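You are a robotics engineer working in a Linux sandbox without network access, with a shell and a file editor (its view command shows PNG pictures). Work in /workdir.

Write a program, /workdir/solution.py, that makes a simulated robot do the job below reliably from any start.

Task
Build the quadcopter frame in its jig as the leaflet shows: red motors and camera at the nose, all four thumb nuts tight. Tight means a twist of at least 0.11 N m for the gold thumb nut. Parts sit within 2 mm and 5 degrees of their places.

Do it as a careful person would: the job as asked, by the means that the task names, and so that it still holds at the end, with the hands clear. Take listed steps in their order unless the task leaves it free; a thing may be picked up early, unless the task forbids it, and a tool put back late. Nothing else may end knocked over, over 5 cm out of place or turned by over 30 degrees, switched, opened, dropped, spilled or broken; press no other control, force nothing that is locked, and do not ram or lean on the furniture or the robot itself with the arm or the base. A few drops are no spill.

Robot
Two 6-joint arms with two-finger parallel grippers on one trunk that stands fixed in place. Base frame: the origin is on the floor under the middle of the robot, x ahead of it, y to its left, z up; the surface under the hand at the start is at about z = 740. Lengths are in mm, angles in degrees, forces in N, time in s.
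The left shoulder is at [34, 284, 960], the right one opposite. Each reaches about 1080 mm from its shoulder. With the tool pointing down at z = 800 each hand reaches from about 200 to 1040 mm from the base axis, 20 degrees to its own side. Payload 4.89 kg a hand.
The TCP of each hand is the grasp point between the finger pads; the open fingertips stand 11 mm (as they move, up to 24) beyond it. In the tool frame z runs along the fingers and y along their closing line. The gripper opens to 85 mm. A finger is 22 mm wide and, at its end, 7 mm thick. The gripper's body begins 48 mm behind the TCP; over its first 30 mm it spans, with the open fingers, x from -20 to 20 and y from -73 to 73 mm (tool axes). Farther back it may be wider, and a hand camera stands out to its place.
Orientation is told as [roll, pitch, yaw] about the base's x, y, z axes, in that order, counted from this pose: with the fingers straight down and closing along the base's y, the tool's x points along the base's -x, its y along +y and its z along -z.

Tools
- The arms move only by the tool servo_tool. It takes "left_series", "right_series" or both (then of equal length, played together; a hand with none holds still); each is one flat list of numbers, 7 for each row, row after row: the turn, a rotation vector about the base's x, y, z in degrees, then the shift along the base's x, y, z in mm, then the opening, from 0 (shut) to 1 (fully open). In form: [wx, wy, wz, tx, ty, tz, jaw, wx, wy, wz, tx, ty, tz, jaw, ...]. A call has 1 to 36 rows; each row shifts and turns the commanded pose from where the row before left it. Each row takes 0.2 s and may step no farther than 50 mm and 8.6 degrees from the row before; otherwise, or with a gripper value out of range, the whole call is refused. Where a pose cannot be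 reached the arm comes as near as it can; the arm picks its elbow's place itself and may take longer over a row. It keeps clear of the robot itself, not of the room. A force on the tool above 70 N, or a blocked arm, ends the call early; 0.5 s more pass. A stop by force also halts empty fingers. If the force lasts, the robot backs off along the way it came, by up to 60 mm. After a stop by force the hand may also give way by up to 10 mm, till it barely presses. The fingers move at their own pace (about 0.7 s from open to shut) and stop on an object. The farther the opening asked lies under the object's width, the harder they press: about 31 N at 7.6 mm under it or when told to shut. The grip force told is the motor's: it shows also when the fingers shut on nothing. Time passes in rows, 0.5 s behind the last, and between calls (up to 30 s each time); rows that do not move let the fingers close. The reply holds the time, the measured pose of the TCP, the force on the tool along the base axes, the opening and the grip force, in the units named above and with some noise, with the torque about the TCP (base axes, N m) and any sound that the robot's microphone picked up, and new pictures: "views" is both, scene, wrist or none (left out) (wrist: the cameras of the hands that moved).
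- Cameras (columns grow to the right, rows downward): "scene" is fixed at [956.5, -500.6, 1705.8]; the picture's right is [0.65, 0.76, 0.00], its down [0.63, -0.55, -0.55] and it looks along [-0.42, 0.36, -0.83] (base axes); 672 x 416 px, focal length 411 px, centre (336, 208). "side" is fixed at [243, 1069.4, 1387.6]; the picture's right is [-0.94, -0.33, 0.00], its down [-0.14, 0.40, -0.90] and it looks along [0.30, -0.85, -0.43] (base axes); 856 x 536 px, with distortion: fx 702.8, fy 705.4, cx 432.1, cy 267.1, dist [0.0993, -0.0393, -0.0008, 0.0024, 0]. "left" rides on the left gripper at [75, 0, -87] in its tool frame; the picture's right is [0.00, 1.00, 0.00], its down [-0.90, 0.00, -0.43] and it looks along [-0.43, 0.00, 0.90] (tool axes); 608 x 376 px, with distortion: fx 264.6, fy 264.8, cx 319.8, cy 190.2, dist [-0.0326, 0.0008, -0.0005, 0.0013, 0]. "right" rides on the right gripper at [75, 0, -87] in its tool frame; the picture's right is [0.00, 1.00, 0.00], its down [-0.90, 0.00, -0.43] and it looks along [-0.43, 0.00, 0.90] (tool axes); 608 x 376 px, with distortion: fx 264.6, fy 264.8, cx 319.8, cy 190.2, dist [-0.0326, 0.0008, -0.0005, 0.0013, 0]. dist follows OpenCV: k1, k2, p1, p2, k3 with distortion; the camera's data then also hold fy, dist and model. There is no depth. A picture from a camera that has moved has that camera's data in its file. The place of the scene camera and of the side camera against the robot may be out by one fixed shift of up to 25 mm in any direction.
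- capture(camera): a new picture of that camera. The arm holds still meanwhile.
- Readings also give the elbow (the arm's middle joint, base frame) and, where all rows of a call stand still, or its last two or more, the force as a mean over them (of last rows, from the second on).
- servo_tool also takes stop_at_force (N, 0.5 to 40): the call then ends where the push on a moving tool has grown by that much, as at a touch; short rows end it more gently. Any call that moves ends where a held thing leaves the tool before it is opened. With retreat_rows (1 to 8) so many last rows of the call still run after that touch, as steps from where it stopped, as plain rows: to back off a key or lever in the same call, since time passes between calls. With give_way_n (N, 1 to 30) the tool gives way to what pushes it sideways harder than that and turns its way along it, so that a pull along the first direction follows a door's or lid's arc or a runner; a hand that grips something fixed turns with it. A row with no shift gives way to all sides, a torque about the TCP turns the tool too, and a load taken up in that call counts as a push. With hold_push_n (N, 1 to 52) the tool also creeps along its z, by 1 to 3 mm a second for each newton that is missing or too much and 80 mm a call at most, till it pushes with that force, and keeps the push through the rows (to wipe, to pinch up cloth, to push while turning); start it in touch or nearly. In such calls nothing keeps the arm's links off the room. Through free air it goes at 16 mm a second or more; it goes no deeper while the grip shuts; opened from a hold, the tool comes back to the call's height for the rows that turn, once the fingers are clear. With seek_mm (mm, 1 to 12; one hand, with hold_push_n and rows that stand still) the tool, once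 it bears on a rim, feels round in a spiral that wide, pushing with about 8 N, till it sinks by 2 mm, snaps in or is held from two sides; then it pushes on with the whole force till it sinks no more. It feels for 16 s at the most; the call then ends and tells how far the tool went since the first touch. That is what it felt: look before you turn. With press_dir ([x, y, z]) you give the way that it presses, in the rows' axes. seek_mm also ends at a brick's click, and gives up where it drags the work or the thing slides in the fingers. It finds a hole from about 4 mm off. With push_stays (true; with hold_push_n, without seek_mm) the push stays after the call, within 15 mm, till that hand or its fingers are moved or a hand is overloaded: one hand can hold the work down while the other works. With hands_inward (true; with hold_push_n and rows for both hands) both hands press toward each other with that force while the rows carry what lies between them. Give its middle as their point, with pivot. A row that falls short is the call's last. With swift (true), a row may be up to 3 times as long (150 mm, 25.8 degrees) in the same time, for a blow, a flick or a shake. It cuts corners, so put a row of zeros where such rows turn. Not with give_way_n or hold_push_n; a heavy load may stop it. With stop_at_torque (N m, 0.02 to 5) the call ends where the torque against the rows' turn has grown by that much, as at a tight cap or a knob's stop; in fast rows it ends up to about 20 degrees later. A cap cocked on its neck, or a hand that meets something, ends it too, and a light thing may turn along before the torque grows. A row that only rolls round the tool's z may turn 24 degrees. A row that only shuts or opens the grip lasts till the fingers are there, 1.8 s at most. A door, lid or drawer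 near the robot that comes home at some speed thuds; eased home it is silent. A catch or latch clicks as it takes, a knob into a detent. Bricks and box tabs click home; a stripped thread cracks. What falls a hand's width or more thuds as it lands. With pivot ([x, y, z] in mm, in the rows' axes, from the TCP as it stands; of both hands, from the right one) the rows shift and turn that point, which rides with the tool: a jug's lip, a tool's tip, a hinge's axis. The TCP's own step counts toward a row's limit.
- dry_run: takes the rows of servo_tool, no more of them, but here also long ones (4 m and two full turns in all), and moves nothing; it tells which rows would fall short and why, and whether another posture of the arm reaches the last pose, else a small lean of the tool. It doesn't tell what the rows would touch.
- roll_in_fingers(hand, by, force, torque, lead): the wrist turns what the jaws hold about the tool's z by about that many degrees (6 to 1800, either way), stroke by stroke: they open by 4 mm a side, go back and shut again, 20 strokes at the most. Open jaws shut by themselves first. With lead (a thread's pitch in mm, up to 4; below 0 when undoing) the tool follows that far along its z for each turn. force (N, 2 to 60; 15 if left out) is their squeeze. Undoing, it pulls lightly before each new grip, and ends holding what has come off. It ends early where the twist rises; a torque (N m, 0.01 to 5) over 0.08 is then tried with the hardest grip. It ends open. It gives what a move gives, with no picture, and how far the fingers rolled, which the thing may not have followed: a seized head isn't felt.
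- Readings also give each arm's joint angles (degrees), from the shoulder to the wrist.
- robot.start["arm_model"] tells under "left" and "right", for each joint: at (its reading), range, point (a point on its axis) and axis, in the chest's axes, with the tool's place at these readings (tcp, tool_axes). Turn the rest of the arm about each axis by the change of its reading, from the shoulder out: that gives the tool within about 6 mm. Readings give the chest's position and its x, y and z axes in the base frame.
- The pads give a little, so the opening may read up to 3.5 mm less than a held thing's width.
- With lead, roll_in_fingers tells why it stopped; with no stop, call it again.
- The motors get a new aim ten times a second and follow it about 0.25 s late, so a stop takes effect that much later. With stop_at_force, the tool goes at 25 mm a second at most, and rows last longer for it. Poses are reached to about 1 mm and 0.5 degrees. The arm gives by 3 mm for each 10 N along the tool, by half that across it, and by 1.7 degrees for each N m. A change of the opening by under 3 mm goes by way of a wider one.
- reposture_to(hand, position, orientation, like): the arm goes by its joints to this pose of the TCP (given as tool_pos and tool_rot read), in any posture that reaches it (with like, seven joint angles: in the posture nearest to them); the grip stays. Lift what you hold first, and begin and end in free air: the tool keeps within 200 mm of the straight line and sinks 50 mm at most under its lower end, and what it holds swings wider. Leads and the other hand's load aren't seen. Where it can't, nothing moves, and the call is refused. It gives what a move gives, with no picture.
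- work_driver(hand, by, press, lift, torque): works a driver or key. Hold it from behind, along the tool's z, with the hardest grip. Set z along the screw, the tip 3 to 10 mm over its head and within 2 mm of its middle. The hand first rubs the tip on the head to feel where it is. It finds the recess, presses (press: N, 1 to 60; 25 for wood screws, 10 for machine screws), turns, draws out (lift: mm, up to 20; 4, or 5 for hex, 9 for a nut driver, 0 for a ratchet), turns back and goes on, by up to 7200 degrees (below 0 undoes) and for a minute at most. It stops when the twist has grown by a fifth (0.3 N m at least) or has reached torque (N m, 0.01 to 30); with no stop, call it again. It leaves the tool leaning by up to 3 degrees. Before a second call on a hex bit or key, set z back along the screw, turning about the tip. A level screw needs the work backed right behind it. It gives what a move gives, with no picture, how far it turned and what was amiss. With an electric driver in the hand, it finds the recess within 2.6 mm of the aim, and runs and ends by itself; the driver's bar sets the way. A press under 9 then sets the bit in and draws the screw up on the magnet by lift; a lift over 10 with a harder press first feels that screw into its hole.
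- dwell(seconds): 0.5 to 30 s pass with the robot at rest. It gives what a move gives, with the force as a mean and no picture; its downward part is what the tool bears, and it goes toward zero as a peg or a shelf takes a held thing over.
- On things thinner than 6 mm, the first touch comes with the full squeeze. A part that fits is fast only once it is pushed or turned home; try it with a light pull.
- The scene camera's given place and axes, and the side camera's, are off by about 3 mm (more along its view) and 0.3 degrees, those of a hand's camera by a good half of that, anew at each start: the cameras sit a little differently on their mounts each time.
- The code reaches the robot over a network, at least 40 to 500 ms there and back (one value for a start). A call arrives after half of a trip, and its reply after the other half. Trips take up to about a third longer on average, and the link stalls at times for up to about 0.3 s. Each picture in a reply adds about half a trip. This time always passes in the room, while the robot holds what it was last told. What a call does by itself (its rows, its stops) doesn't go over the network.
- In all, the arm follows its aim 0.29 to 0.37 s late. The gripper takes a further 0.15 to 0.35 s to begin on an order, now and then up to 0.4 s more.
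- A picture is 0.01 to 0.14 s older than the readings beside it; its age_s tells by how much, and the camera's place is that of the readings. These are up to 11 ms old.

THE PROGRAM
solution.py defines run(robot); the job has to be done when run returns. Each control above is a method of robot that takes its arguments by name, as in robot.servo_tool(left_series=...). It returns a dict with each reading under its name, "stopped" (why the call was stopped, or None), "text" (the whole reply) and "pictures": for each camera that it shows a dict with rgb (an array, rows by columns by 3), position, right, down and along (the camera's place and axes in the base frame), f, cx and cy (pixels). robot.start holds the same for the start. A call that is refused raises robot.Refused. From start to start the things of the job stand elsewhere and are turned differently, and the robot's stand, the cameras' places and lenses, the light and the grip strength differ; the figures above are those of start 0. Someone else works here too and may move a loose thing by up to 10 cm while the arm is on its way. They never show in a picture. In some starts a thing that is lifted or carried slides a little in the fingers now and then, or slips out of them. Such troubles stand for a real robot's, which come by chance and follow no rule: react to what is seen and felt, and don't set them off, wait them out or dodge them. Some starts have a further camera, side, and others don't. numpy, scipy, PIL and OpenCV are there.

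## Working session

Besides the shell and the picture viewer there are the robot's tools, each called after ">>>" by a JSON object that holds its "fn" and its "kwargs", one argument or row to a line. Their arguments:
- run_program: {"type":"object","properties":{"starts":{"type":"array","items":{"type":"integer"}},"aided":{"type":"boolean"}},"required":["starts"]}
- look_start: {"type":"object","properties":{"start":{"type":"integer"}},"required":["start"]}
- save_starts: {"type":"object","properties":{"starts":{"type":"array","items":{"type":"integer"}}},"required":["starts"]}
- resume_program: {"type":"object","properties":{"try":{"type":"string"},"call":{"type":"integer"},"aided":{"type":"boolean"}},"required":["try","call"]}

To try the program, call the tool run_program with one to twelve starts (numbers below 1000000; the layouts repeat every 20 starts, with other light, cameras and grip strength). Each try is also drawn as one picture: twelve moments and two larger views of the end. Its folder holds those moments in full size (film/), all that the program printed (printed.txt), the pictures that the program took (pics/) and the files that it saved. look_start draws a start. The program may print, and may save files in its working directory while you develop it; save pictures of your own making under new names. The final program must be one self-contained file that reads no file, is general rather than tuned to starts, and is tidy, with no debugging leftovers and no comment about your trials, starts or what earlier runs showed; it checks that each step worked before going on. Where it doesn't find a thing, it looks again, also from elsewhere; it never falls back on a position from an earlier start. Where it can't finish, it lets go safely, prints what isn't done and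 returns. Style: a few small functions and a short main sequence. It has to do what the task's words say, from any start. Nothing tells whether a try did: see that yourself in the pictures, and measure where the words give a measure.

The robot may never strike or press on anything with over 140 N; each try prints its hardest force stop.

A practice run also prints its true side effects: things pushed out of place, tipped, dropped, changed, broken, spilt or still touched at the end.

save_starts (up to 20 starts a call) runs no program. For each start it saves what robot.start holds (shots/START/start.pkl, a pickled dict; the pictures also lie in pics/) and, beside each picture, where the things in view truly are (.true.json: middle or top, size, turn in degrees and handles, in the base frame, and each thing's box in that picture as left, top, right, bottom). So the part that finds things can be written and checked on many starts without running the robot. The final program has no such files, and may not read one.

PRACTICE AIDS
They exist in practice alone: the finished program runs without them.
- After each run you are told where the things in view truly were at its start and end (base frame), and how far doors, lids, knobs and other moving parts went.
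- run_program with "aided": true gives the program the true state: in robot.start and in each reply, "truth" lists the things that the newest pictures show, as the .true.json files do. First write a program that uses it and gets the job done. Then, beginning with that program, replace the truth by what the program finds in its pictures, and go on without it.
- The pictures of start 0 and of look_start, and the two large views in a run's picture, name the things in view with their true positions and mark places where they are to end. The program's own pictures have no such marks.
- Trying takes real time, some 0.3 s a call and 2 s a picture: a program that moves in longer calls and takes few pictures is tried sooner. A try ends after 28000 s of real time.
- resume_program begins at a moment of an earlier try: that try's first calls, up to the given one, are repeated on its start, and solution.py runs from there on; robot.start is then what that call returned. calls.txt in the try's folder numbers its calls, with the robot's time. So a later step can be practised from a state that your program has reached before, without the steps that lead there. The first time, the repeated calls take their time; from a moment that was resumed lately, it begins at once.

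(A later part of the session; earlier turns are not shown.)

```bash
cd /workdir && ls && cat mk.sh && wc -l src/*.py && cat src/a_geometry.py src/b_vision.py
```

```text
ba.py
base.py
col.py
dev.py
ed.py
ex1.py
ex2.py
ex3.py
ex4.py
ex5.py
lc.sh
lg.sh
meas.py
mk.sh
my
pics
refine.py
runs
shots
solution.py
src
src_v1
start0
t1.py
t2.py
t2b.py
t2c.py
t3.py
t4.py
t5.py
t6.py
t7.py
t8.py
tools_layout.py
vis.py
x_drop.py
#!/bin/bash
cd /workdir; cat src/[a-y]_*.py $@ src/z_debug.py > solution.py
  226 src/a_geometry.py
  168 src/b_vision.py
  147 src/c_search.py
  151 src/d_hand.py
  186 src/e_bench.py
  219 src/f_work.py
   37 src/z_debug.py
 1134 total
"""Builds the quadcopter frame in its jig, in the leaflet's order.

Each hand camera is calibrated on the jig. Parts are found by their colours and measured by
fitting their outlines to a picture's edges: on the table, in the fingers and on the frame.
Lengths are in mm, angles in degrees, forces in N; a pose is a 4 x 4 matrix.
"""
from dataclasses import dataclass
from functools import cached_property

import cv2
import numpy as np
from numpy.linalg import inv, norm
from scipy.optimize import least_squares
from scipy.spatial.transform import Rotation


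class Trouble(Exception):
    """A step that could not be done."""


class Lost(Trouble):
    """A part that is nowhere to be seen."""


# ---------------------------------------------------------------- poses

UP = np.array([0.0, 0.0, 1.0])


def pose(shift=(0, 0, 0), turn=(0, 0, 0)):
    result = np.eye(4)
    result[:3, :3] = Rotation.from_rotvec(turn, degrees=True).as_matrix()
    result[:3, 3] = shift
    return result


def flat(x=0.0, y=0.0, z=0.0, yaw=0.0):
    return pose((x, y, z), (0, 0, yaw))


def apply(frame, points):
    return np.asarray(points, float) @ frame[:3, :3].T + frame[:3, 3]


def turn_of(frame):
    return Rotation.from_matrix(frame[:3, :3]).as_rotvec(degrees=True)


def yaw_of(frame):
    return np.degrees(np.arctan2(frame[1, 0], frame[0, 0]))


def tilt_of(frame):
    return np.degrees(np.arccos(np.clip(frame[2, 2], -1, 1)))


def at_height(frame, z):
    return flat(z=z - frame[2, 3]) @ frame


def blend(one, other, share):
    """A pose between two that are turned much alike."""
    mixed = one + share * (other - one)
    return pose(mixed[:3, 3], turn_of(mixed))


def apart(one, other):
    """The level distance between two poses."""
    return norm(one[:2, 3] - other[:2, 3])


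def unlike(one, other):
    """How far two poses differ, in mm; a degree counts about as much as a millimetre."""
    return norm((one - other) * (40, 40, 40, 1))


def wrap(angle):
    return (angle + 180) % 360 - 180


def unit(vectors):
    return vectors / (norm(vectors, axis=-1, keepdims=True) + 1e-9)


# ---------------------------------------------------------------- shapes

def polygon(corners, rounding=0.3):
    """An anticlockwise outline with rounded corners."""
    corners = np.array(corners, float)
    before = corners + rounding * unit(np.roll(corners, 1, 0) - corners)
    after = corners + rounding * unit(np.roll(corners, -1, 0) - corners)
    t = np.linspace(0, 1, 7)[:, None, None]
    curves = (1 - t) ** 2 * before + 2 * t * (1 - t) * corners + t ** 2 * after
    return curves.transpose(1, 0, 2).reshape(-1, 2)


def mirrored(upper, rounding=0.3):
    """An outline given by its half at y > 0, in the order of rising x."""
    return polygon([(x, -y) for x, y in upper] + upper[::-1], rounding)


def oblong(x0, x1, half_width, rounding=0.3, y=0.0):
    return mirrored([(x0, half_width), (x1, half_width)], rounding) + (0, y)


def disc(x, y, radius):
    angles = np.linspace(0, 2 * np.pi, 36, endpoint=False)
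    return np.c_[x + radius * np.cos(angles), y + radius * np.sin(angles)]


@dataclass
class Prism:
    """An upright piece of a shape, or a hole in it. Its rim is sampled every `step` mm."""
    outline: np.ndarray
    bottom: float
    top: float
    step: float = 1.5
    hole: bool = False

    def rim(self):
        """Rows of x, y, the normal toward the air, bottom and top."""
        ring = np.vstack([self.outline, self.outline[:1]])
        run = np.r_[0, np.cumsum(norm(np.diff(ring, axis=0), axis=1))]
        stations = np.linspace(0, run[-1], int(run[-1] / self.step), endpoint=False)
        behind, here, ahead = (
            np.stack([np.interp((stations + lead) % run[-1], run, axis) for axis in ring.T], 1)
            for lead in (-0.4, 0, 0.4))
        normals = unit(ahead - behind)[:, ::-1] * ((-1, 1) if self.hole else (1, -1))
        return np.c_[here, normals, np.tile((self.bottom, self.top), (len(here), 1))]


class Shape:
    """A rigid thing made of prisms, listed from the bottom up."""
    CELLS_PER_MM = 4

    def __init__(self, *prisms):
        rims = [prism.rim() for prism in prisms]
        self.rims = np.vstack(rims)
        self.next_rims = np.vstack([np.roll(rim, -1, 0) for rim in rims])
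        self.corners = np.vstack([self.rims[:, [0, 1, 4]], self.rims[:, [0, 1, 5]]])
        outlines = np.vstack([prism.outline for prism in prisms])
        self.origin = outlines.min(0) - 1
        self.tops = np.full(self.cells(outlines.max(0) + 1)[::-1], -1e3, np.float32)
        self.bottoms = np.zeros_like(self.tops)
        for upper, lower in zip(prisms, prisms[::-1]):
            cv2.fillPoly(self.tops, [self.cells(upper.outline)], -1e3 if upper.hole else upper.top)
            cv2.fillPoly(self.bottoms, [self.cells(lower.outline)], lower.bottom)

    def cells(self, points):
        return np.round((points[..., :2] - self.origin) * self.CELLS_PER_MM).astype(np.int32)

    def holds(self, points):
        """Which points lie inside the shape."""
        cells = np.clip(self.cells(points), 0, np.array(self.tops.shape[::-1]) - 1)
        index, z = (cells[..., 1], cells[..., 0]), points[..., 2]
        return (self.bottoms[index] <= z) & (z <= self.tops[index])

    def points(self, where):
        """The rims' points when the shape has that pose."""
        return apply(where, self.corners)

    def edges(self, eye):
        """Points and directions of the edges seen from the point `eye`."""
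        facing, next_facing = (((eye[:2] - rims[:, :2]) * rims[:, 2:4]).sum(1) > 0
                               for rims in (self.rims, self.next_rims))
        lower, upper = np.split(self.corners, 2)
        middle, half = (upper + lower) / 2, (upper - lower) / 2
        toward = np.sign(eye - middle) * UP
        near, far = middle + toward * half, middle - toward * half
        outward = np.c_[self.rims[:, 2:4], np.zeros(len(near))]
        level = np.cross(UP, outward)
        tall = norm(unit(near - eye) - unit(far - eye), axis=1) > 0.025
        groups = [(near, level, ~facing | tall), (far, level, facing)]
        groups += [(middle + share * half, toward, tall & (facing != next_facing))
                   for share in (-0.6, -0.2, 0.2, 0.6)]
        points, along, beside = np.split(np.vstack(
            [np.c_[points, along, points + 0.5 * outward + 0.2 * toward][chosen]
             for points, along, chosen in groups]), 3, axis=1)
        rays = beside[:, None] + unit(eye - beside)[:, None] * np.arange(0, 45, 1.5)[:, None]
        seen = ~self.holds(rays).any(1)
        return points[seen], along[seen]


CORNERS = [(1, 1), (1, -1), (-1, 1), (-1, -1)]
STUDS = [(38 * sx, 20 * sy) for sx, sy in CORNERS]


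def holes(places, bottom, top, radius=2.4):
    return [Prism(disc(x, y, radius), bottom, top, 1.0, hole=True) for x, y in places]


# The jig's frame lies on the table under its middle, with x toward the tail.
JIG = Shape(
    Prism(oblong(-137, 137, 137), 0, 10, 12),
    Prism(oblong(-72, 72, 35), 10, 20, np.inf),
    Prism(mirrored([(-63.5, 7), (-54.8, 40.2), (-44, 43), (-22.4, 25),
                    (22.4, 25), (44, 43), (54.8, 40.2), (63.5, 7)], 5), 20, 22.5, 3),
    Prism(polygon([(-60.5, 0), (-50.9, -12.3), (-50.9, 12.3)]), 23, 23),
    *[Prism(disc(107.45 * sx, 102.6 * sy, 14.9), 10, 22.5, 3) for sx, sy in CORNERS],
    *[Prism(oblong(x - 4.9, x + 4.9, 10.9), 20, 26.3, 2) for x in (-67.4, 67.4)],
    *[Prism(oblong(-12.9, 12.9, 4.9, y=y), 20, 26.3, 2) for y in (-30.35, 30.35)])
ARM = Shape(
    Prism(mirrored([(-8.7, 8), (25.5, 8), (36, 6.5), (86, 6.5), (102.5, 17), (122, 17), (132, 7)],
                   4), 0, 5.7),
    *holes([(0, 0), (17, 0)], 0, 5.7),
    Prism(oblong(39.3, 47, 4.9, 1), 6, 9.5, 1.0),
    Prism(oblong(66.5, 78, 6.5), 6, 7.5, np.inf),
    Prism(disc(112.8, 0, 16.6), 8, 25.8, 3))
STACK = Shape(
    Prism(mirrored([(-47, 27), (-26.2, 27), (-18, 22.4), (18, 22.4), (26.2, 27), (47, 27)], 4), 0, 2),
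    *holes(STUDS, 0, 2),
    Prism(oblong(-19.8, 19.8, 19.8, 4), 18.5, 19.5),
    *[Prism(oblong(x - 2.3, x + 2.3, 4.9), 19.5, 22.7) for x in (-16, 16)])
DECK = Shape(
    Prism(oblong(-46.9, 46.9, 26.9, 6), 0, 2.2),
    *holes(STUDS, 0, 2.2),
    Prism(oblong(-25, 25, 15), 2.2, 3.7))
MOUNT_BAR = [Prism(oblong(-7.9, 7.9, 26.8, 6.8), 0.5, 25.5), *holes([(0, 20), (0, -20)], 0, 25.5)]
CAMERA_MOUNT = Shape(
    Prism(oblong(20, 28, 6), 7, 17, np.inf), Prism(oblong(6, 21, 12, 1.5), 0.7, 23.2), *MOUNT_BAR)
TAIL_MOUNT = Shape(
    Prism(oblong(6, 32, 13.2, 2), 2, 19.5), Prism(oblong(12.5, 29.7, 8.5), 19.5, 24.4), *MOUNT_BAR)
NUT = Shape(Prism(disc(0, 0, 7.25), 1, 11.6, 1.0), *holes([(0, 0)], 0, 11.6, 2.2))
# The leaflet leans back from the middle of its front edge; it is taken as a solid wedge.
LEAFLET_WIDTH = 420.0
LEAFLET = Shape(*[Prism(oblong(x, 193, LEAFLET_WIDTH / 2), 0, 2 * x, 10) for x in range(0, 136, 5)])


# ---------------------------------------------------------------- measuring in pictures

OPPONENT_COLOURS = np.array([[0.33, 0.34, 0.33], [0.7, -0.7, 0], [0.45, 0.45, -0.9]], np.float32)
MAT_TINT = -0.18 - 0.1j


def tip_depth(opening):
    """How far the fingertips reach beyond the TCP: they swing on their links."""
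    return np.sqrt(57.1 ** 2 - (opening / 2 - 4.9) ** 2) - 32.7


def gripper_boxes(opening):
    """The gripper as boxes (low corner, high corner) in the hand's frame, z upward."""
    half, tip = opening / 2, -tip_depth(opening)
    side = [((-12, half - 0.5, tip - 0.5), (12, half + 9, tip + 40)),
            ((-9, half + 7, tip + 7), (9, half + 17, tip + 40)),
            ((-21, half - 3, tip + 34), (21, half + 36, 60)),
            ((-21, half - 22, tip + 45), (21, half + 36, 60))]
    other_side = [((a[0], -b[1], a[2]), (b[0], -a[1], b[2])) for a, b in side]
    return np.array(side + other_side + [((-32, -45, 44), (32, 45, 80))])


def sample(image, pixels):
    """The image's values at a 2-D array of pixels."""
    pixels = pixels.astype(np.float32)
    return cv2.remap(image, pixels[..., 0], pixels[..., 1], cv2.INTER_CUBIC,
                     borderMode=cv2.BORDER_REPLICATE)


def tints_of(rgb):
    """Colours as complex numbers that don't change with brightness; the angle is the hue."""
    red, green, blue = np.moveaxis(np.log(cv2.GaussianBlur(rgb + 6.0, (0, 0), 0.7)), -1, 0)
    return red - green + 1j * (green - blue)


def colour_cast(rgb):
    """The tint that grey has in this picture, judged by the blue mat."""
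    tints = tints_of(rgb)[rgb[..., 1] > 90]
    warmth = tints.real + tints.imag
    mat = tints[warmth < np.percentile(warmth, 15) + 0.1]
    return complex(np.median(mat.real), np.median(mat.imag)) - MAT_TINT


class View:
    """A hand camera's picture, with the hand's pose and opening and the camera's pose on it."""

    def __init__(self, picture, hand, eye, opening, cast):
        self.rgb, self.hand, self.eye, self.opening = picture["rgb"], hand, eye, opening
        self.focal = np.array([picture["f"], picture.get("fy", picture["f"])])
        self.centre = np.array([picture["cx"], picture["cy"]])
        self.dist = picture.get("dist", np.zeros(5))
        self.opponent = cv2.GaussianBlur(self.rgb @ OPPONENT_COLOURS.T, (0, 0), 0.7)
        self.tints = tints_of(self.rgb) - cast

    @property
    def camera(self):
        return self.hand @ self.eye

    def distort(self, ideal):
        k1, k2, p1, p2, k3 = self.dist
        x, y = ideal[..., 0], ideal[..., 1]
        r = x * x + y * y
        gain = 1 + r * (k1 + r * (k2 + r * k3))
        return np.stack([x * gain + 2 * p1 * x * y + p2 * (r + 2 * x * x),
                         y * gain + 2 * p2 * x * y + p1 * (r + 2 * y * y)], -1)

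    def pixels(self, points):
        local = apply(inv(self.camera), points)
        ideal = np.clip(local[..., :2] / np.maximum(local[..., 2:], 1), -2, 2)
        return self.distort(ideal) * self.focal + self.centre

    def on_level(self, pixels, z):
        """Where the pixels' rays meet the height z."""
        ideal = seen = (np.asarray(pixels, float) - self.centre) / self.focal
        for _ in range(6):
            ideal = ideal + seen - self.distort(ideal)
        rays = ideal @ self.camera[:3, :2].T + self.camera[:3, 2]
        return self.camera[:3, 3] + rays * (z - self.camera[2, 3]) / np.minimum(rays[..., 2:], -0.05)

    def shows(self, points):
        """Which points lie inside the picture and not behind the gripper."""
        pixels = self.pixels(points)
        inside = ((pixels > 3) & (pixels < np.array(self.rgb.shape[1::-1]) - 4)).all(-1)
        rays = apply(inv(self.hand), points) - self.eye[:3, 3] + 1e-9
        for box in gripper_boxes(self.opening):
            cuts = (box - self.eye[:3, 3]) / rays[..., None, :]
            inside &= np.maximum(cuts.min(-2).max(-1), 0) >= np.minimum(cuts.max(-2).min(-1), 1)
        return inside

    @cached_property
    def open(self):
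        """1 for the pixels that look past the gripper, else 0."""
        rows, columns = self.rgb.shape[:2]
        coarse = np.mgrid[1.5:columns:4, 1.5:rows:4].T
        past = self.shows(self.on_level(coarse, self.camera[2, 3] - 300))
        return cv2.resize(past.astype(np.float32), (columns, rows), interpolation=cv2.INTER_NEAREST)

    @cached_property
    def edge_field(self):
        """Each pixel's edge as a vector: up to 1 long, at twice the angle of the edge's normal."""
        slope = cv2.Sobel(self.opponent, -1, 1, 0) + 1j * cv2.Sobel(self.opponent, -1, 0, 1)
        field = ((slope / 8) ** 2).sum(-1)
        field *= self.open / (np.abs(field) + 30)
        return np.dstack([field.real, field.imag])

    def outline(self, shape, where):
        """The shape's visible edge points, their pixels, and the edges' normals in the picture."""
        points, along = shape.edges((inv(where) @ self.camera)[:3, 3])
        shown = self.shows(apply(where, points))
        points, along = points[shown], along[shown]
        pixels = self.pixels(apply(where, points))
        ahead = self.pixels(apply(where, points + 0.1 * along))
        return points, pixels, unit(ahead - pixels)[:, ::-1] * (1, -1)

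    def edges_near(self, pixels, normals, reach):
        """The distance along each normal to the likeliest edge in reach; NaN where there is none."""
        if not len(pixels):
            return np.zeros(0)
        steps = np.arange(-reach - 1, reach + 1.1, 0.5)
        profiles = sample(self.opponent, pixels[:, None] + normals[:, None] * steps[:, None])
        slope = norm(profiles[:, 2:] - profiles[:, :-2], axis=-1)
        before, here, after = slope[:, :-2], slope[:, 1:-1], slope[:, 2:]
        steps = steps[2:-2]
        peak = (here >= before) & (here > after) & (here > 2.5 + 0.025 * profiles[:, 2:-2, 0])
        best = np.arange(len(pixels)), (peak * here * np.exp(-0.7 * (steps / reach) ** 2)).argmax(1)
        fine = 0.25 * (before - after) / np.minimum(before - 2 * here + after, -1e-6)
        return np.where(peak[best], steps[best[1]] + fine[best], np.nan)

    def support(self, shape, where):
        """The share of the shape's visible outline that lies on edges."""
        _, pixels, normals = self.outline(shape, where)
        return np.sum(np.abs(self.edges_near(pixels, normals, 2)) < 1) / max(len(pixels), 30)


def fit_edges(views, shape, place, spread, reaches):
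    """The values for which place(values) lays the shape on the views' edges.

    Each value is expected within about its `spread` of zero.
    """
    spread = np.array(spread, float)
    scaled = np.zeros(len(spread))
    for reach in reaches:
        where, matches = place(scaled * spread), []
        for view in views:
            points, pixels, normals = view.outline(shape, where)
            offsets = view.edges_near(pixels, normals, reach)
            found = np.isfinite(offsets)
            targets = pixels + normals * offsets[:, None]
            matches.append((view, points[found], targets[found], normals[found]))

        def misfit(trial):
            moved = place(trial * spread)
            errors = np.concatenate([((view.pixels(apply(moved, points)) - targets) * normals).sum(1)
                                     for view, points, targets, normals in matches])
            softened = np.sign(errors) * np.sqrt(np.log1p((4 * errors / reach) ** 2)) * reach / 4
            return np.r_[softened, trial]

        scaled = least_squares(misfit, scaled, method="lm", ftol=1e-4).x
    return scaled * spread


def measure(view, shape, guess, spread, reaches=(5, 3, 2, 2)):
    """Refines a shape's pose, free by `spread`: shifts and turns about its own axes."""
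    def place(values):
        return guess @ pose(values[:3], values[3:])
    return place(fit_edges([view], shape, place, spread, reaches))
```

```bash
cd /workdir && cat src/c_search.py src/d_hand.py
```

```text
# ---------------------------------------------------------------- searching in pictures

TABLE = 740.0
LYING = (5, 5, 0.02, 0.02, 0.02, 5)


@dataclass
class Colour:
    """A range of hues and of their strength."""
    hues: tuple
    least: float
    most: float = np.inf

    def mask(self, view):
        low, high = self.hues
        hue, strength = np.angle(view.tints, deg=True), np.abs(view.tints)
        inside = ((hue - low) % 360 <= high - low) & (self.least <= strength) & (strength < self.most)
        return (inside & (view.opponent[..., 0] > 25)) * view.open


RED, ORANGE, GOLD = Colour((-25, 20), 0.25), Colour((30, 62), 0.55), Colour((64, 105), 0.2)
GREEN, BLUE = Colour((110, 170), 0.15), Colour((212, 255), 0.3)
WOOD, GREY = Colour((42, 70), 0.22, 0.65), Colour((0, 360), 0, 0.1)


@dataclass(eq=False)
class Kind:
    """A sort of part. Its mark is a round patch of colour; `turns` leave its shape the same."""
    name: str
    shape: Shape
    colour: Colour
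    mark: tuple
    mark_radius: float
    width: float
    grips: list
    turns: tuple = (0,)


def grips(width, tips, yaws, x=0.0):
    """Poses of the hand in a part's frame, with the fingertips at the height `tips`."""
    return [flat(x, 0, tips + tip_depth(width), yaw) for yaw in yaws]


ANY_TURN = tuple(range(0, 360, 15))
RED_ARM = Kind("red motor arm", ARM, RED, (113, 0, 18), 18, 13, grips(13, 1, [0], 58))
BLUE_ARM = Kind("blue motor arm", ARM, BLUE, (113, 0, 18), 18, 13, grips(13, 1, [0], 58))
FLIGHT_STACK = Kind("flight stack", STACK, GREEN, (0, 0, 19), 21, 40, grips(40, 5, [0, 180]), (0, 180))
CAMERA = Kind("camera mount", CAMERA_MOUNT, GREEN, (4, 0, 14), 22, 54, grips(54, 11, [0, 180]))
TAIL = Kind("tail mount", TAIL_MOUNT, ORANGE, (6, 0, 14), 24, 54, grips(54, 11, [0, 180]))
TOP_DECK = Kind("top deck", DECK, GREY, (0, 0, 3), 32, 54, grips(54, -6, [0, 180]), (0, 180))
THUMB_NUT = Kind("thumb nut", NUT, GOLD, (0, 0, 7), 8, 15, grips(15, 3.5, ANY_TURN), ANY_TURN)
KINDS = [RED_ARM, BLUE_ARM, FLIGHT_STACK, CAMERA, TAIL, TOP_DECK, THUMB_NUT]


def patches(view, colour, radius, z):
    """The middles of the patches of about that radius at the height z."""
    reach = 1.4 * (view.camera[2, 3] - z)
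    x, y = np.mgrid[-reach:reach:radius / 4, -reach:reach:radius / 4]
    grid = np.dstack([x + view.camera[0, 3], y + view.camera[1, 3], np.full_like(x, z)])
    coloured = sample(colour.mask(view), view.pixels(grid))
    answer = cv2.GaussianBlur(coloured, (0, 0), 2.4) - cv2.GaussianBlur(coloured, (0, 0), 5.5)
    return grid[(answer > 0.18) & (answer == cv2.dilate(answer, np.ones((11, 11))))]


def largest_patch(view, colour, z, low, high):
    """The corners of a colour's largest patch at the height z, between two corners of an area."""
    rows, columns = view.rgb.shape[:2]
    points = view.on_level(np.mgrid[:columns, :rows].T, z)[..., :2].astype(np.float32)
    mask = (colour.mask(view) * ((low < points) & (points < high)).all(-1)).astype(np.uint8)
    for operation in (cv2.MORPH_CLOSE, cv2.MORPH_OPEN):
        mask = cv2.morphologyEx(mask, operation, np.ones((3, 3)))
    contours, _ = cv2.findContours(mask, cv2.RETR_EXTERNAL, cv2.CHAIN_APPROX_NONE)
    outlines = [points[contour[:, 0, 1], contour[:, 0, 0]] for contour in contours]
    largest = max(outlines, key=cv2.contourArea, default=points[0, :1])
    return cv2.approxPolyDP(cv2.convexHull(largest), 6, True)[:, 0]


def likely_poses(view, kind, spot):
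    """The few level poses, with the part's mark near the spot, that suit the edges best."""
    rims = kind.shape.rims[::len(kind.shape.rims) // 150 + 1]
    points, along = rims[:, [0, 1, 5]] - kind.mark, rims[:, [3, 2, 4]] * (-1, 1, 0)
    yaws = np.arange(0, 360 / len(kind.turns), 200 / norm(points[:, :2], axis=1).max())
    reach = 0.4 * kind.mark_radius * view.focal[0] / norm(spot - view.camera[:3, 3])
    shifts = np.mgrid[-reach:reach:11j, -reach:reach:11j].reshape(2, -1).T
    scores = np.zeros((len(yaws), len(shifts)))
    for score, yaw in zip(scores, yaws):
        pixels = view.pixels(apply(flat(*spot, yaw), points))
        ahead = unit(view.pixels(apply(flat(*spot, yaw), points + along)) - pixels) @ (1, -1j)
        score[:] = -(sample(view.edge_field, pixels + shifts[:, None]) @ (1, 1j) @ ahead ** 2).real
    best = scores.max(1)
    peaks = np.flatnonzero((best >= np.roll(best, 1)) & (best >= np.roll(best, -1)))
    for turn in peaks[np.argsort(-best[peaks])][:3]:
        if best[turn] > max(0.7 * best.max(), 0.2 * len(points)):
            moved = view.on_level(view.pixels(spot) + shifts[scores[turn].argmax()], spot[2])
            yield flat(*moved, yaws[turn]) @ pose(np.negative(kind.mark))


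@dataclass(eq=False)
class Part:
    """A part as it was seen: its pose, and the share of its outline that the edges bore out."""
    kind: Kind
    where: np.ndarray
    support: float = 1.0

    def points(self):
        return self.kind.shape.points(self.where)

    def mark(self):
        return apply(self.where, self.kind.mark)


def best_fit(view, kind, guesses, spread=LYING):
    """The part as measured from the guess that turns out best."""
    best = Part(kind, np.eye(4), -1.0)
    if kind is THUMB_NUT:
        spread = (*spread[:5], 0.01)
    for guess in guesses:
        where = measure(view, kind.shape, guess, spread)
        support = view.support(kind.shape, where)
        if support > best.support + 0.02:
            best = Part(kind, where, support)
        if support > 0.88:
            break
    return best


def jig_in(view, board):
    """The jig's pose, given its board's corners; None unless its edges and red arrow are there."""
    (x, y), _, yaw = cv2.minAreaRect(board)
    for quarter in range(0, 360, 90):
        where = measure(view, JIG, flat(x, y, TABLE, yaw + quarter), (9, 9, 5, 0.3, 0.3, 5))
        arrow = sample(RED.mask(view), view.pixels(apply(where, [[(-54, -3, 23), (-54, 3, 23)]])))
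        if view.support(JIG, where) > 0.65 and arrow.max() > 0.5:
            return flat(*where[:3, 3], yaw_of(where))
    return None


def leaflet_in(view, jig):
    """The middle of the leaflet's front edge, x pointing to its back; None if it isn't seen."""
    corners = largest_patch(view, GREY, jig[2, 3], jig[:2, 3] + (140, -480), jig[:2, 3] + (400, 480))
    for one, other in zip(corners, np.roll(corners, -1, 0)):
        dx, dy = other - one
        if dy < 0 and abs(np.hypot(dx, dy) - LEAFLET_WIDTH) < 25:
            return flat(*(one + other) / 2, jig[2, 3], np.degrees(np.arctan2(dx, -dy)))
    return None


# ---------------------------------------------------------------- the hands

FULL_OPENING = 85.0
MOST_ROWS = 36
THREAD_PITCH = 0.7
TOOL_LENGTH, WRIST_LINK, ARM_LENGTH = 242.0, 100.0, 813.0
UPPER_HAND = np.array([((-40, -24, 70), (40, 24, 300)), ((-24, -40, 70), (24, 40, 300)),
                       ((-20, -64, 55), (20, 64, 100)), ((-102, -24, 82), (56, 24, 135))])


def camera_pose(picture):
    axes = np.array([picture["right"], picture["down"], picture["along"]]).T
    return pose(picture["position"], turn_of(axes))


def nearest_on(poses, reached):
    """The pose on the way through `poses` that is most like `reached`."""
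    between = [blend(a, b, t) for a, b in zip(poses, poses[1:]) for t in np.linspace(0, 1, 21)]
    return min(between, key=lambda one: unlike(one, reached))


def clearance(where, opening, points):
    """How far the points lie outside a hand with that pose and opening."""
    boxes = np.vstack([gripper_boxes(opening), UPPER_HAND])
    local = apply(inv(where), points)[:, None]
    return np.maximum(boxes[:, 0] - local, local - boxes[:, 1]).max(-1).min()


class Hand:
    """One arm. The hand's frame lies at the TCP, z upward, x away from its camera."""

    def __init__(self, robot, name):
        self.robot, self.name, self.side = robot, name, 1 if name == "left" else -1
        model = robot.start["arm_model"][name]
        self.base = np.add(model["point"][0], robot.start["chest position"])
        self.crank = abs(np.dot(np.subtract(model["tcp"], model["point"][0]), model["axis"][1]))
        self.wrist_limit = model["range"][-1][1] - 1
        self.read(robot.start)
        self.aim, self.jaw = self.pose, FULL_OPENING
        self.jig = self.load = None
        self.eye = self.told_eye = inv(self.pose) @ camera_pose(robot.start["pictures"][name])
        self.cast = colour_cast(robot.start["pictures"][name]["rgb"])

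    def read(self, reply):
        turn = Rotation.from_euler("xyz", reply[self.name + "_tool_rot"], degrees=True)
        self.pose = pose(reply[self.name + "_tool_pos"], turn.as_rotvec(degrees=True))
        self.force = np.array(reply[self.name + "_ft_force"])
        self.opening = reply[self.name + "_width"]
        self.stopped = reply["stopped"] or ("out of reach" in reply["text"] and "out of reach") or ""

    def look(self):
        picture = self.robot.capture(camera=self.name)["pictures"][self.name]
        hand = camera_pose(picture) @ inv(self.told_eye)
        hand[:3, 3] = self.pose[:3, 3]
        return View(picture, hand, self.eye, self.opening, self.cast)

    def neutral(self, place, up):
        """The hand's pose at that place, with its z along `up` and the last joint at zero."""
        x, y, _ = place + TOOL_LENGTH * up - self.base
        heading = np.arctan2(y, x) + self.side * np.arcsin(self.crank / np.hypot(x, y))
        ahead = unit(np.cross((-np.sin(heading), np.cos(heading), 0), up))
        return np.r_[np.c_[ahead, np.cross(up, ahead), up, place], [[0, 0, 0, 1]]]

    def wrist(self, where):
        """The last joint's angle in that pose."""
        return yaw_of(inv(self.neutral(where[:3, 3], where[:3, 2])) @ where)

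    def wrist_joints(self, where):
        """The middles of the three wrist joints, from the hand toward the elbow."""
        last, middle = apply(self.neutral(where[:3, 3], where[:3, 2]),
                             [(0, 0, TOOL_LENGTH), (-WRIST_LINK, 0, TOOL_LENGTH)])
        outward = unit(np.cross((0, 0, self.side), middle - self.base))
        return np.array([last, middle, middle + self.crank * outward])

    def reaches(self, where):
        return norm(self.wrist_joints(where)[1] - self.base) < np.hypot(ARM_LENGTH, self.crank)

    def within_reach(self, where):
        """The pose drawn toward the shoulder till the arm reaches it."""
        while not self.reaches(where):
            where = flat(*3 * unit(self.base[:2] - where[:2, 3])) @ where
        return where

    def path(self, start, goal, step=30.0, eased=True, least=1):
        """Poses along the straight way to the goal, turning the way that the wrist allows."""
        first, last = (np.r_[end[:3, 3], end[:3, 2], self.wrist(end)] for end in (start, goal))
        count = max(int(norm((last - first)[:3]) / step) + 1, least)
        while True:
            pace = np.convolve(np.ones(count), np.ones(3 if eased else 1))
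            stages = first + np.outer(np.cumsum(pace) / pace.sum(), last - first)
            poses = [self.neutral(stage[:3], unit(stage[3:6])) @ flat(yaw=stage[6]) for stage in stages]
            turn = max(norm(turn_of(inv(a) @ b)) for a, b in zip([start] + poses, poses))
            if turn < 8.3:
                return poses
            count = int(count * turn / 8.3) + 1

    def play(self, poses, **options):
        """Follows the poses; False if the move was stopped or fell short."""
        for first in range(0, len(poses), MOST_ROWS):
            stages, rows = [self.aim] + poses[first:first + MOST_ROWS], []
            for aim, goal in zip(stages, stages[1:]):
                rows += [*turn_of(goal @ inv(aim)), *(goal - aim)[:3, 3], self.jaw / FULL_OPENING]
            series = {self.name + "_series": [float(value) for value in rows]}
            self.read(self.robot.servo_tool(**series, **options))
            self.aim = nearest_on(stages, self.pose) if self.stopped else stages[-1]
            if unlike(self.aim, self.pose) > 7:
                self.aim, self.stopped = self.pose, self.stopped or "it fell short"
            if self.stopped:
                return False
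        return True

    def go(self, *goals, step=30.0):
        """Moves through free air."""
        goals = [self.within_reach(goal) for goal in goals]
        legs = [(a, b) for a, b in zip([self.aim] + goals, goals) if unlike(a, b) > 0.05]
        if not self.play([stage for a, b in legs for stage in self.path(a, b, step)]):
            raise Trouble(f"the {self.name} hand was stopped: {self.stopped}")

    def ease(self, goal):
        """Comes slowly and exactly to the goal, learning how far the arm stands from its aim."""
        for stages_left in (3, 2, 1, 1, 1, 1):
            way = self.path(self.aim, goal, 1.5, eased=False, least=4 * stages_left)
            if not self.play(way[:len(way) // stages_left], stop_at_force=6):
                raise Trouble(f"the {self.name} hand touched something")
            error = norm((self.pose - self.aim)[:2, 3])
            self.aim = blend(self.aim, self.pose, 0.85 if error > 1.2 else 0.45)
            if stages_left == 1 and error < 0.8:
                break

    def creep(self, goal, step, force):
        """Moves evenly till the goal (True) or a touch (False)."""
        return self.play(self.path(self.aim, goal, step, eased=False), stop_at_force=force)

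    def set_jaw(self, opening):
        self.jaw = opening
        self.play([self.aim])

    def roll(self, by, torque):
        """Turns a nut, stroke by stroke; True if its twist reached the torque."""
        self.read(self.robot.roll_in_fingers(hand=self.name, by=by, torque=torque,
                                             lead=float(np.sign(by) * THREAD_PITCH)))
        self.aim, self.jaw = self.pose, self.opening
        log("ROLL", by, torque, self.stopped)
        return "rose to the torque" in self.stopped

    def feel(self, surface, reach):
        """The height at which the fingertips stop, going up to `reach` below a surface."""
        self.creep(flat(z=tip_depth(self.jaw) - reach) @ surface, 0.8, 4)
        return self.pose[2, 3] - tip_depth(self.opening)
```

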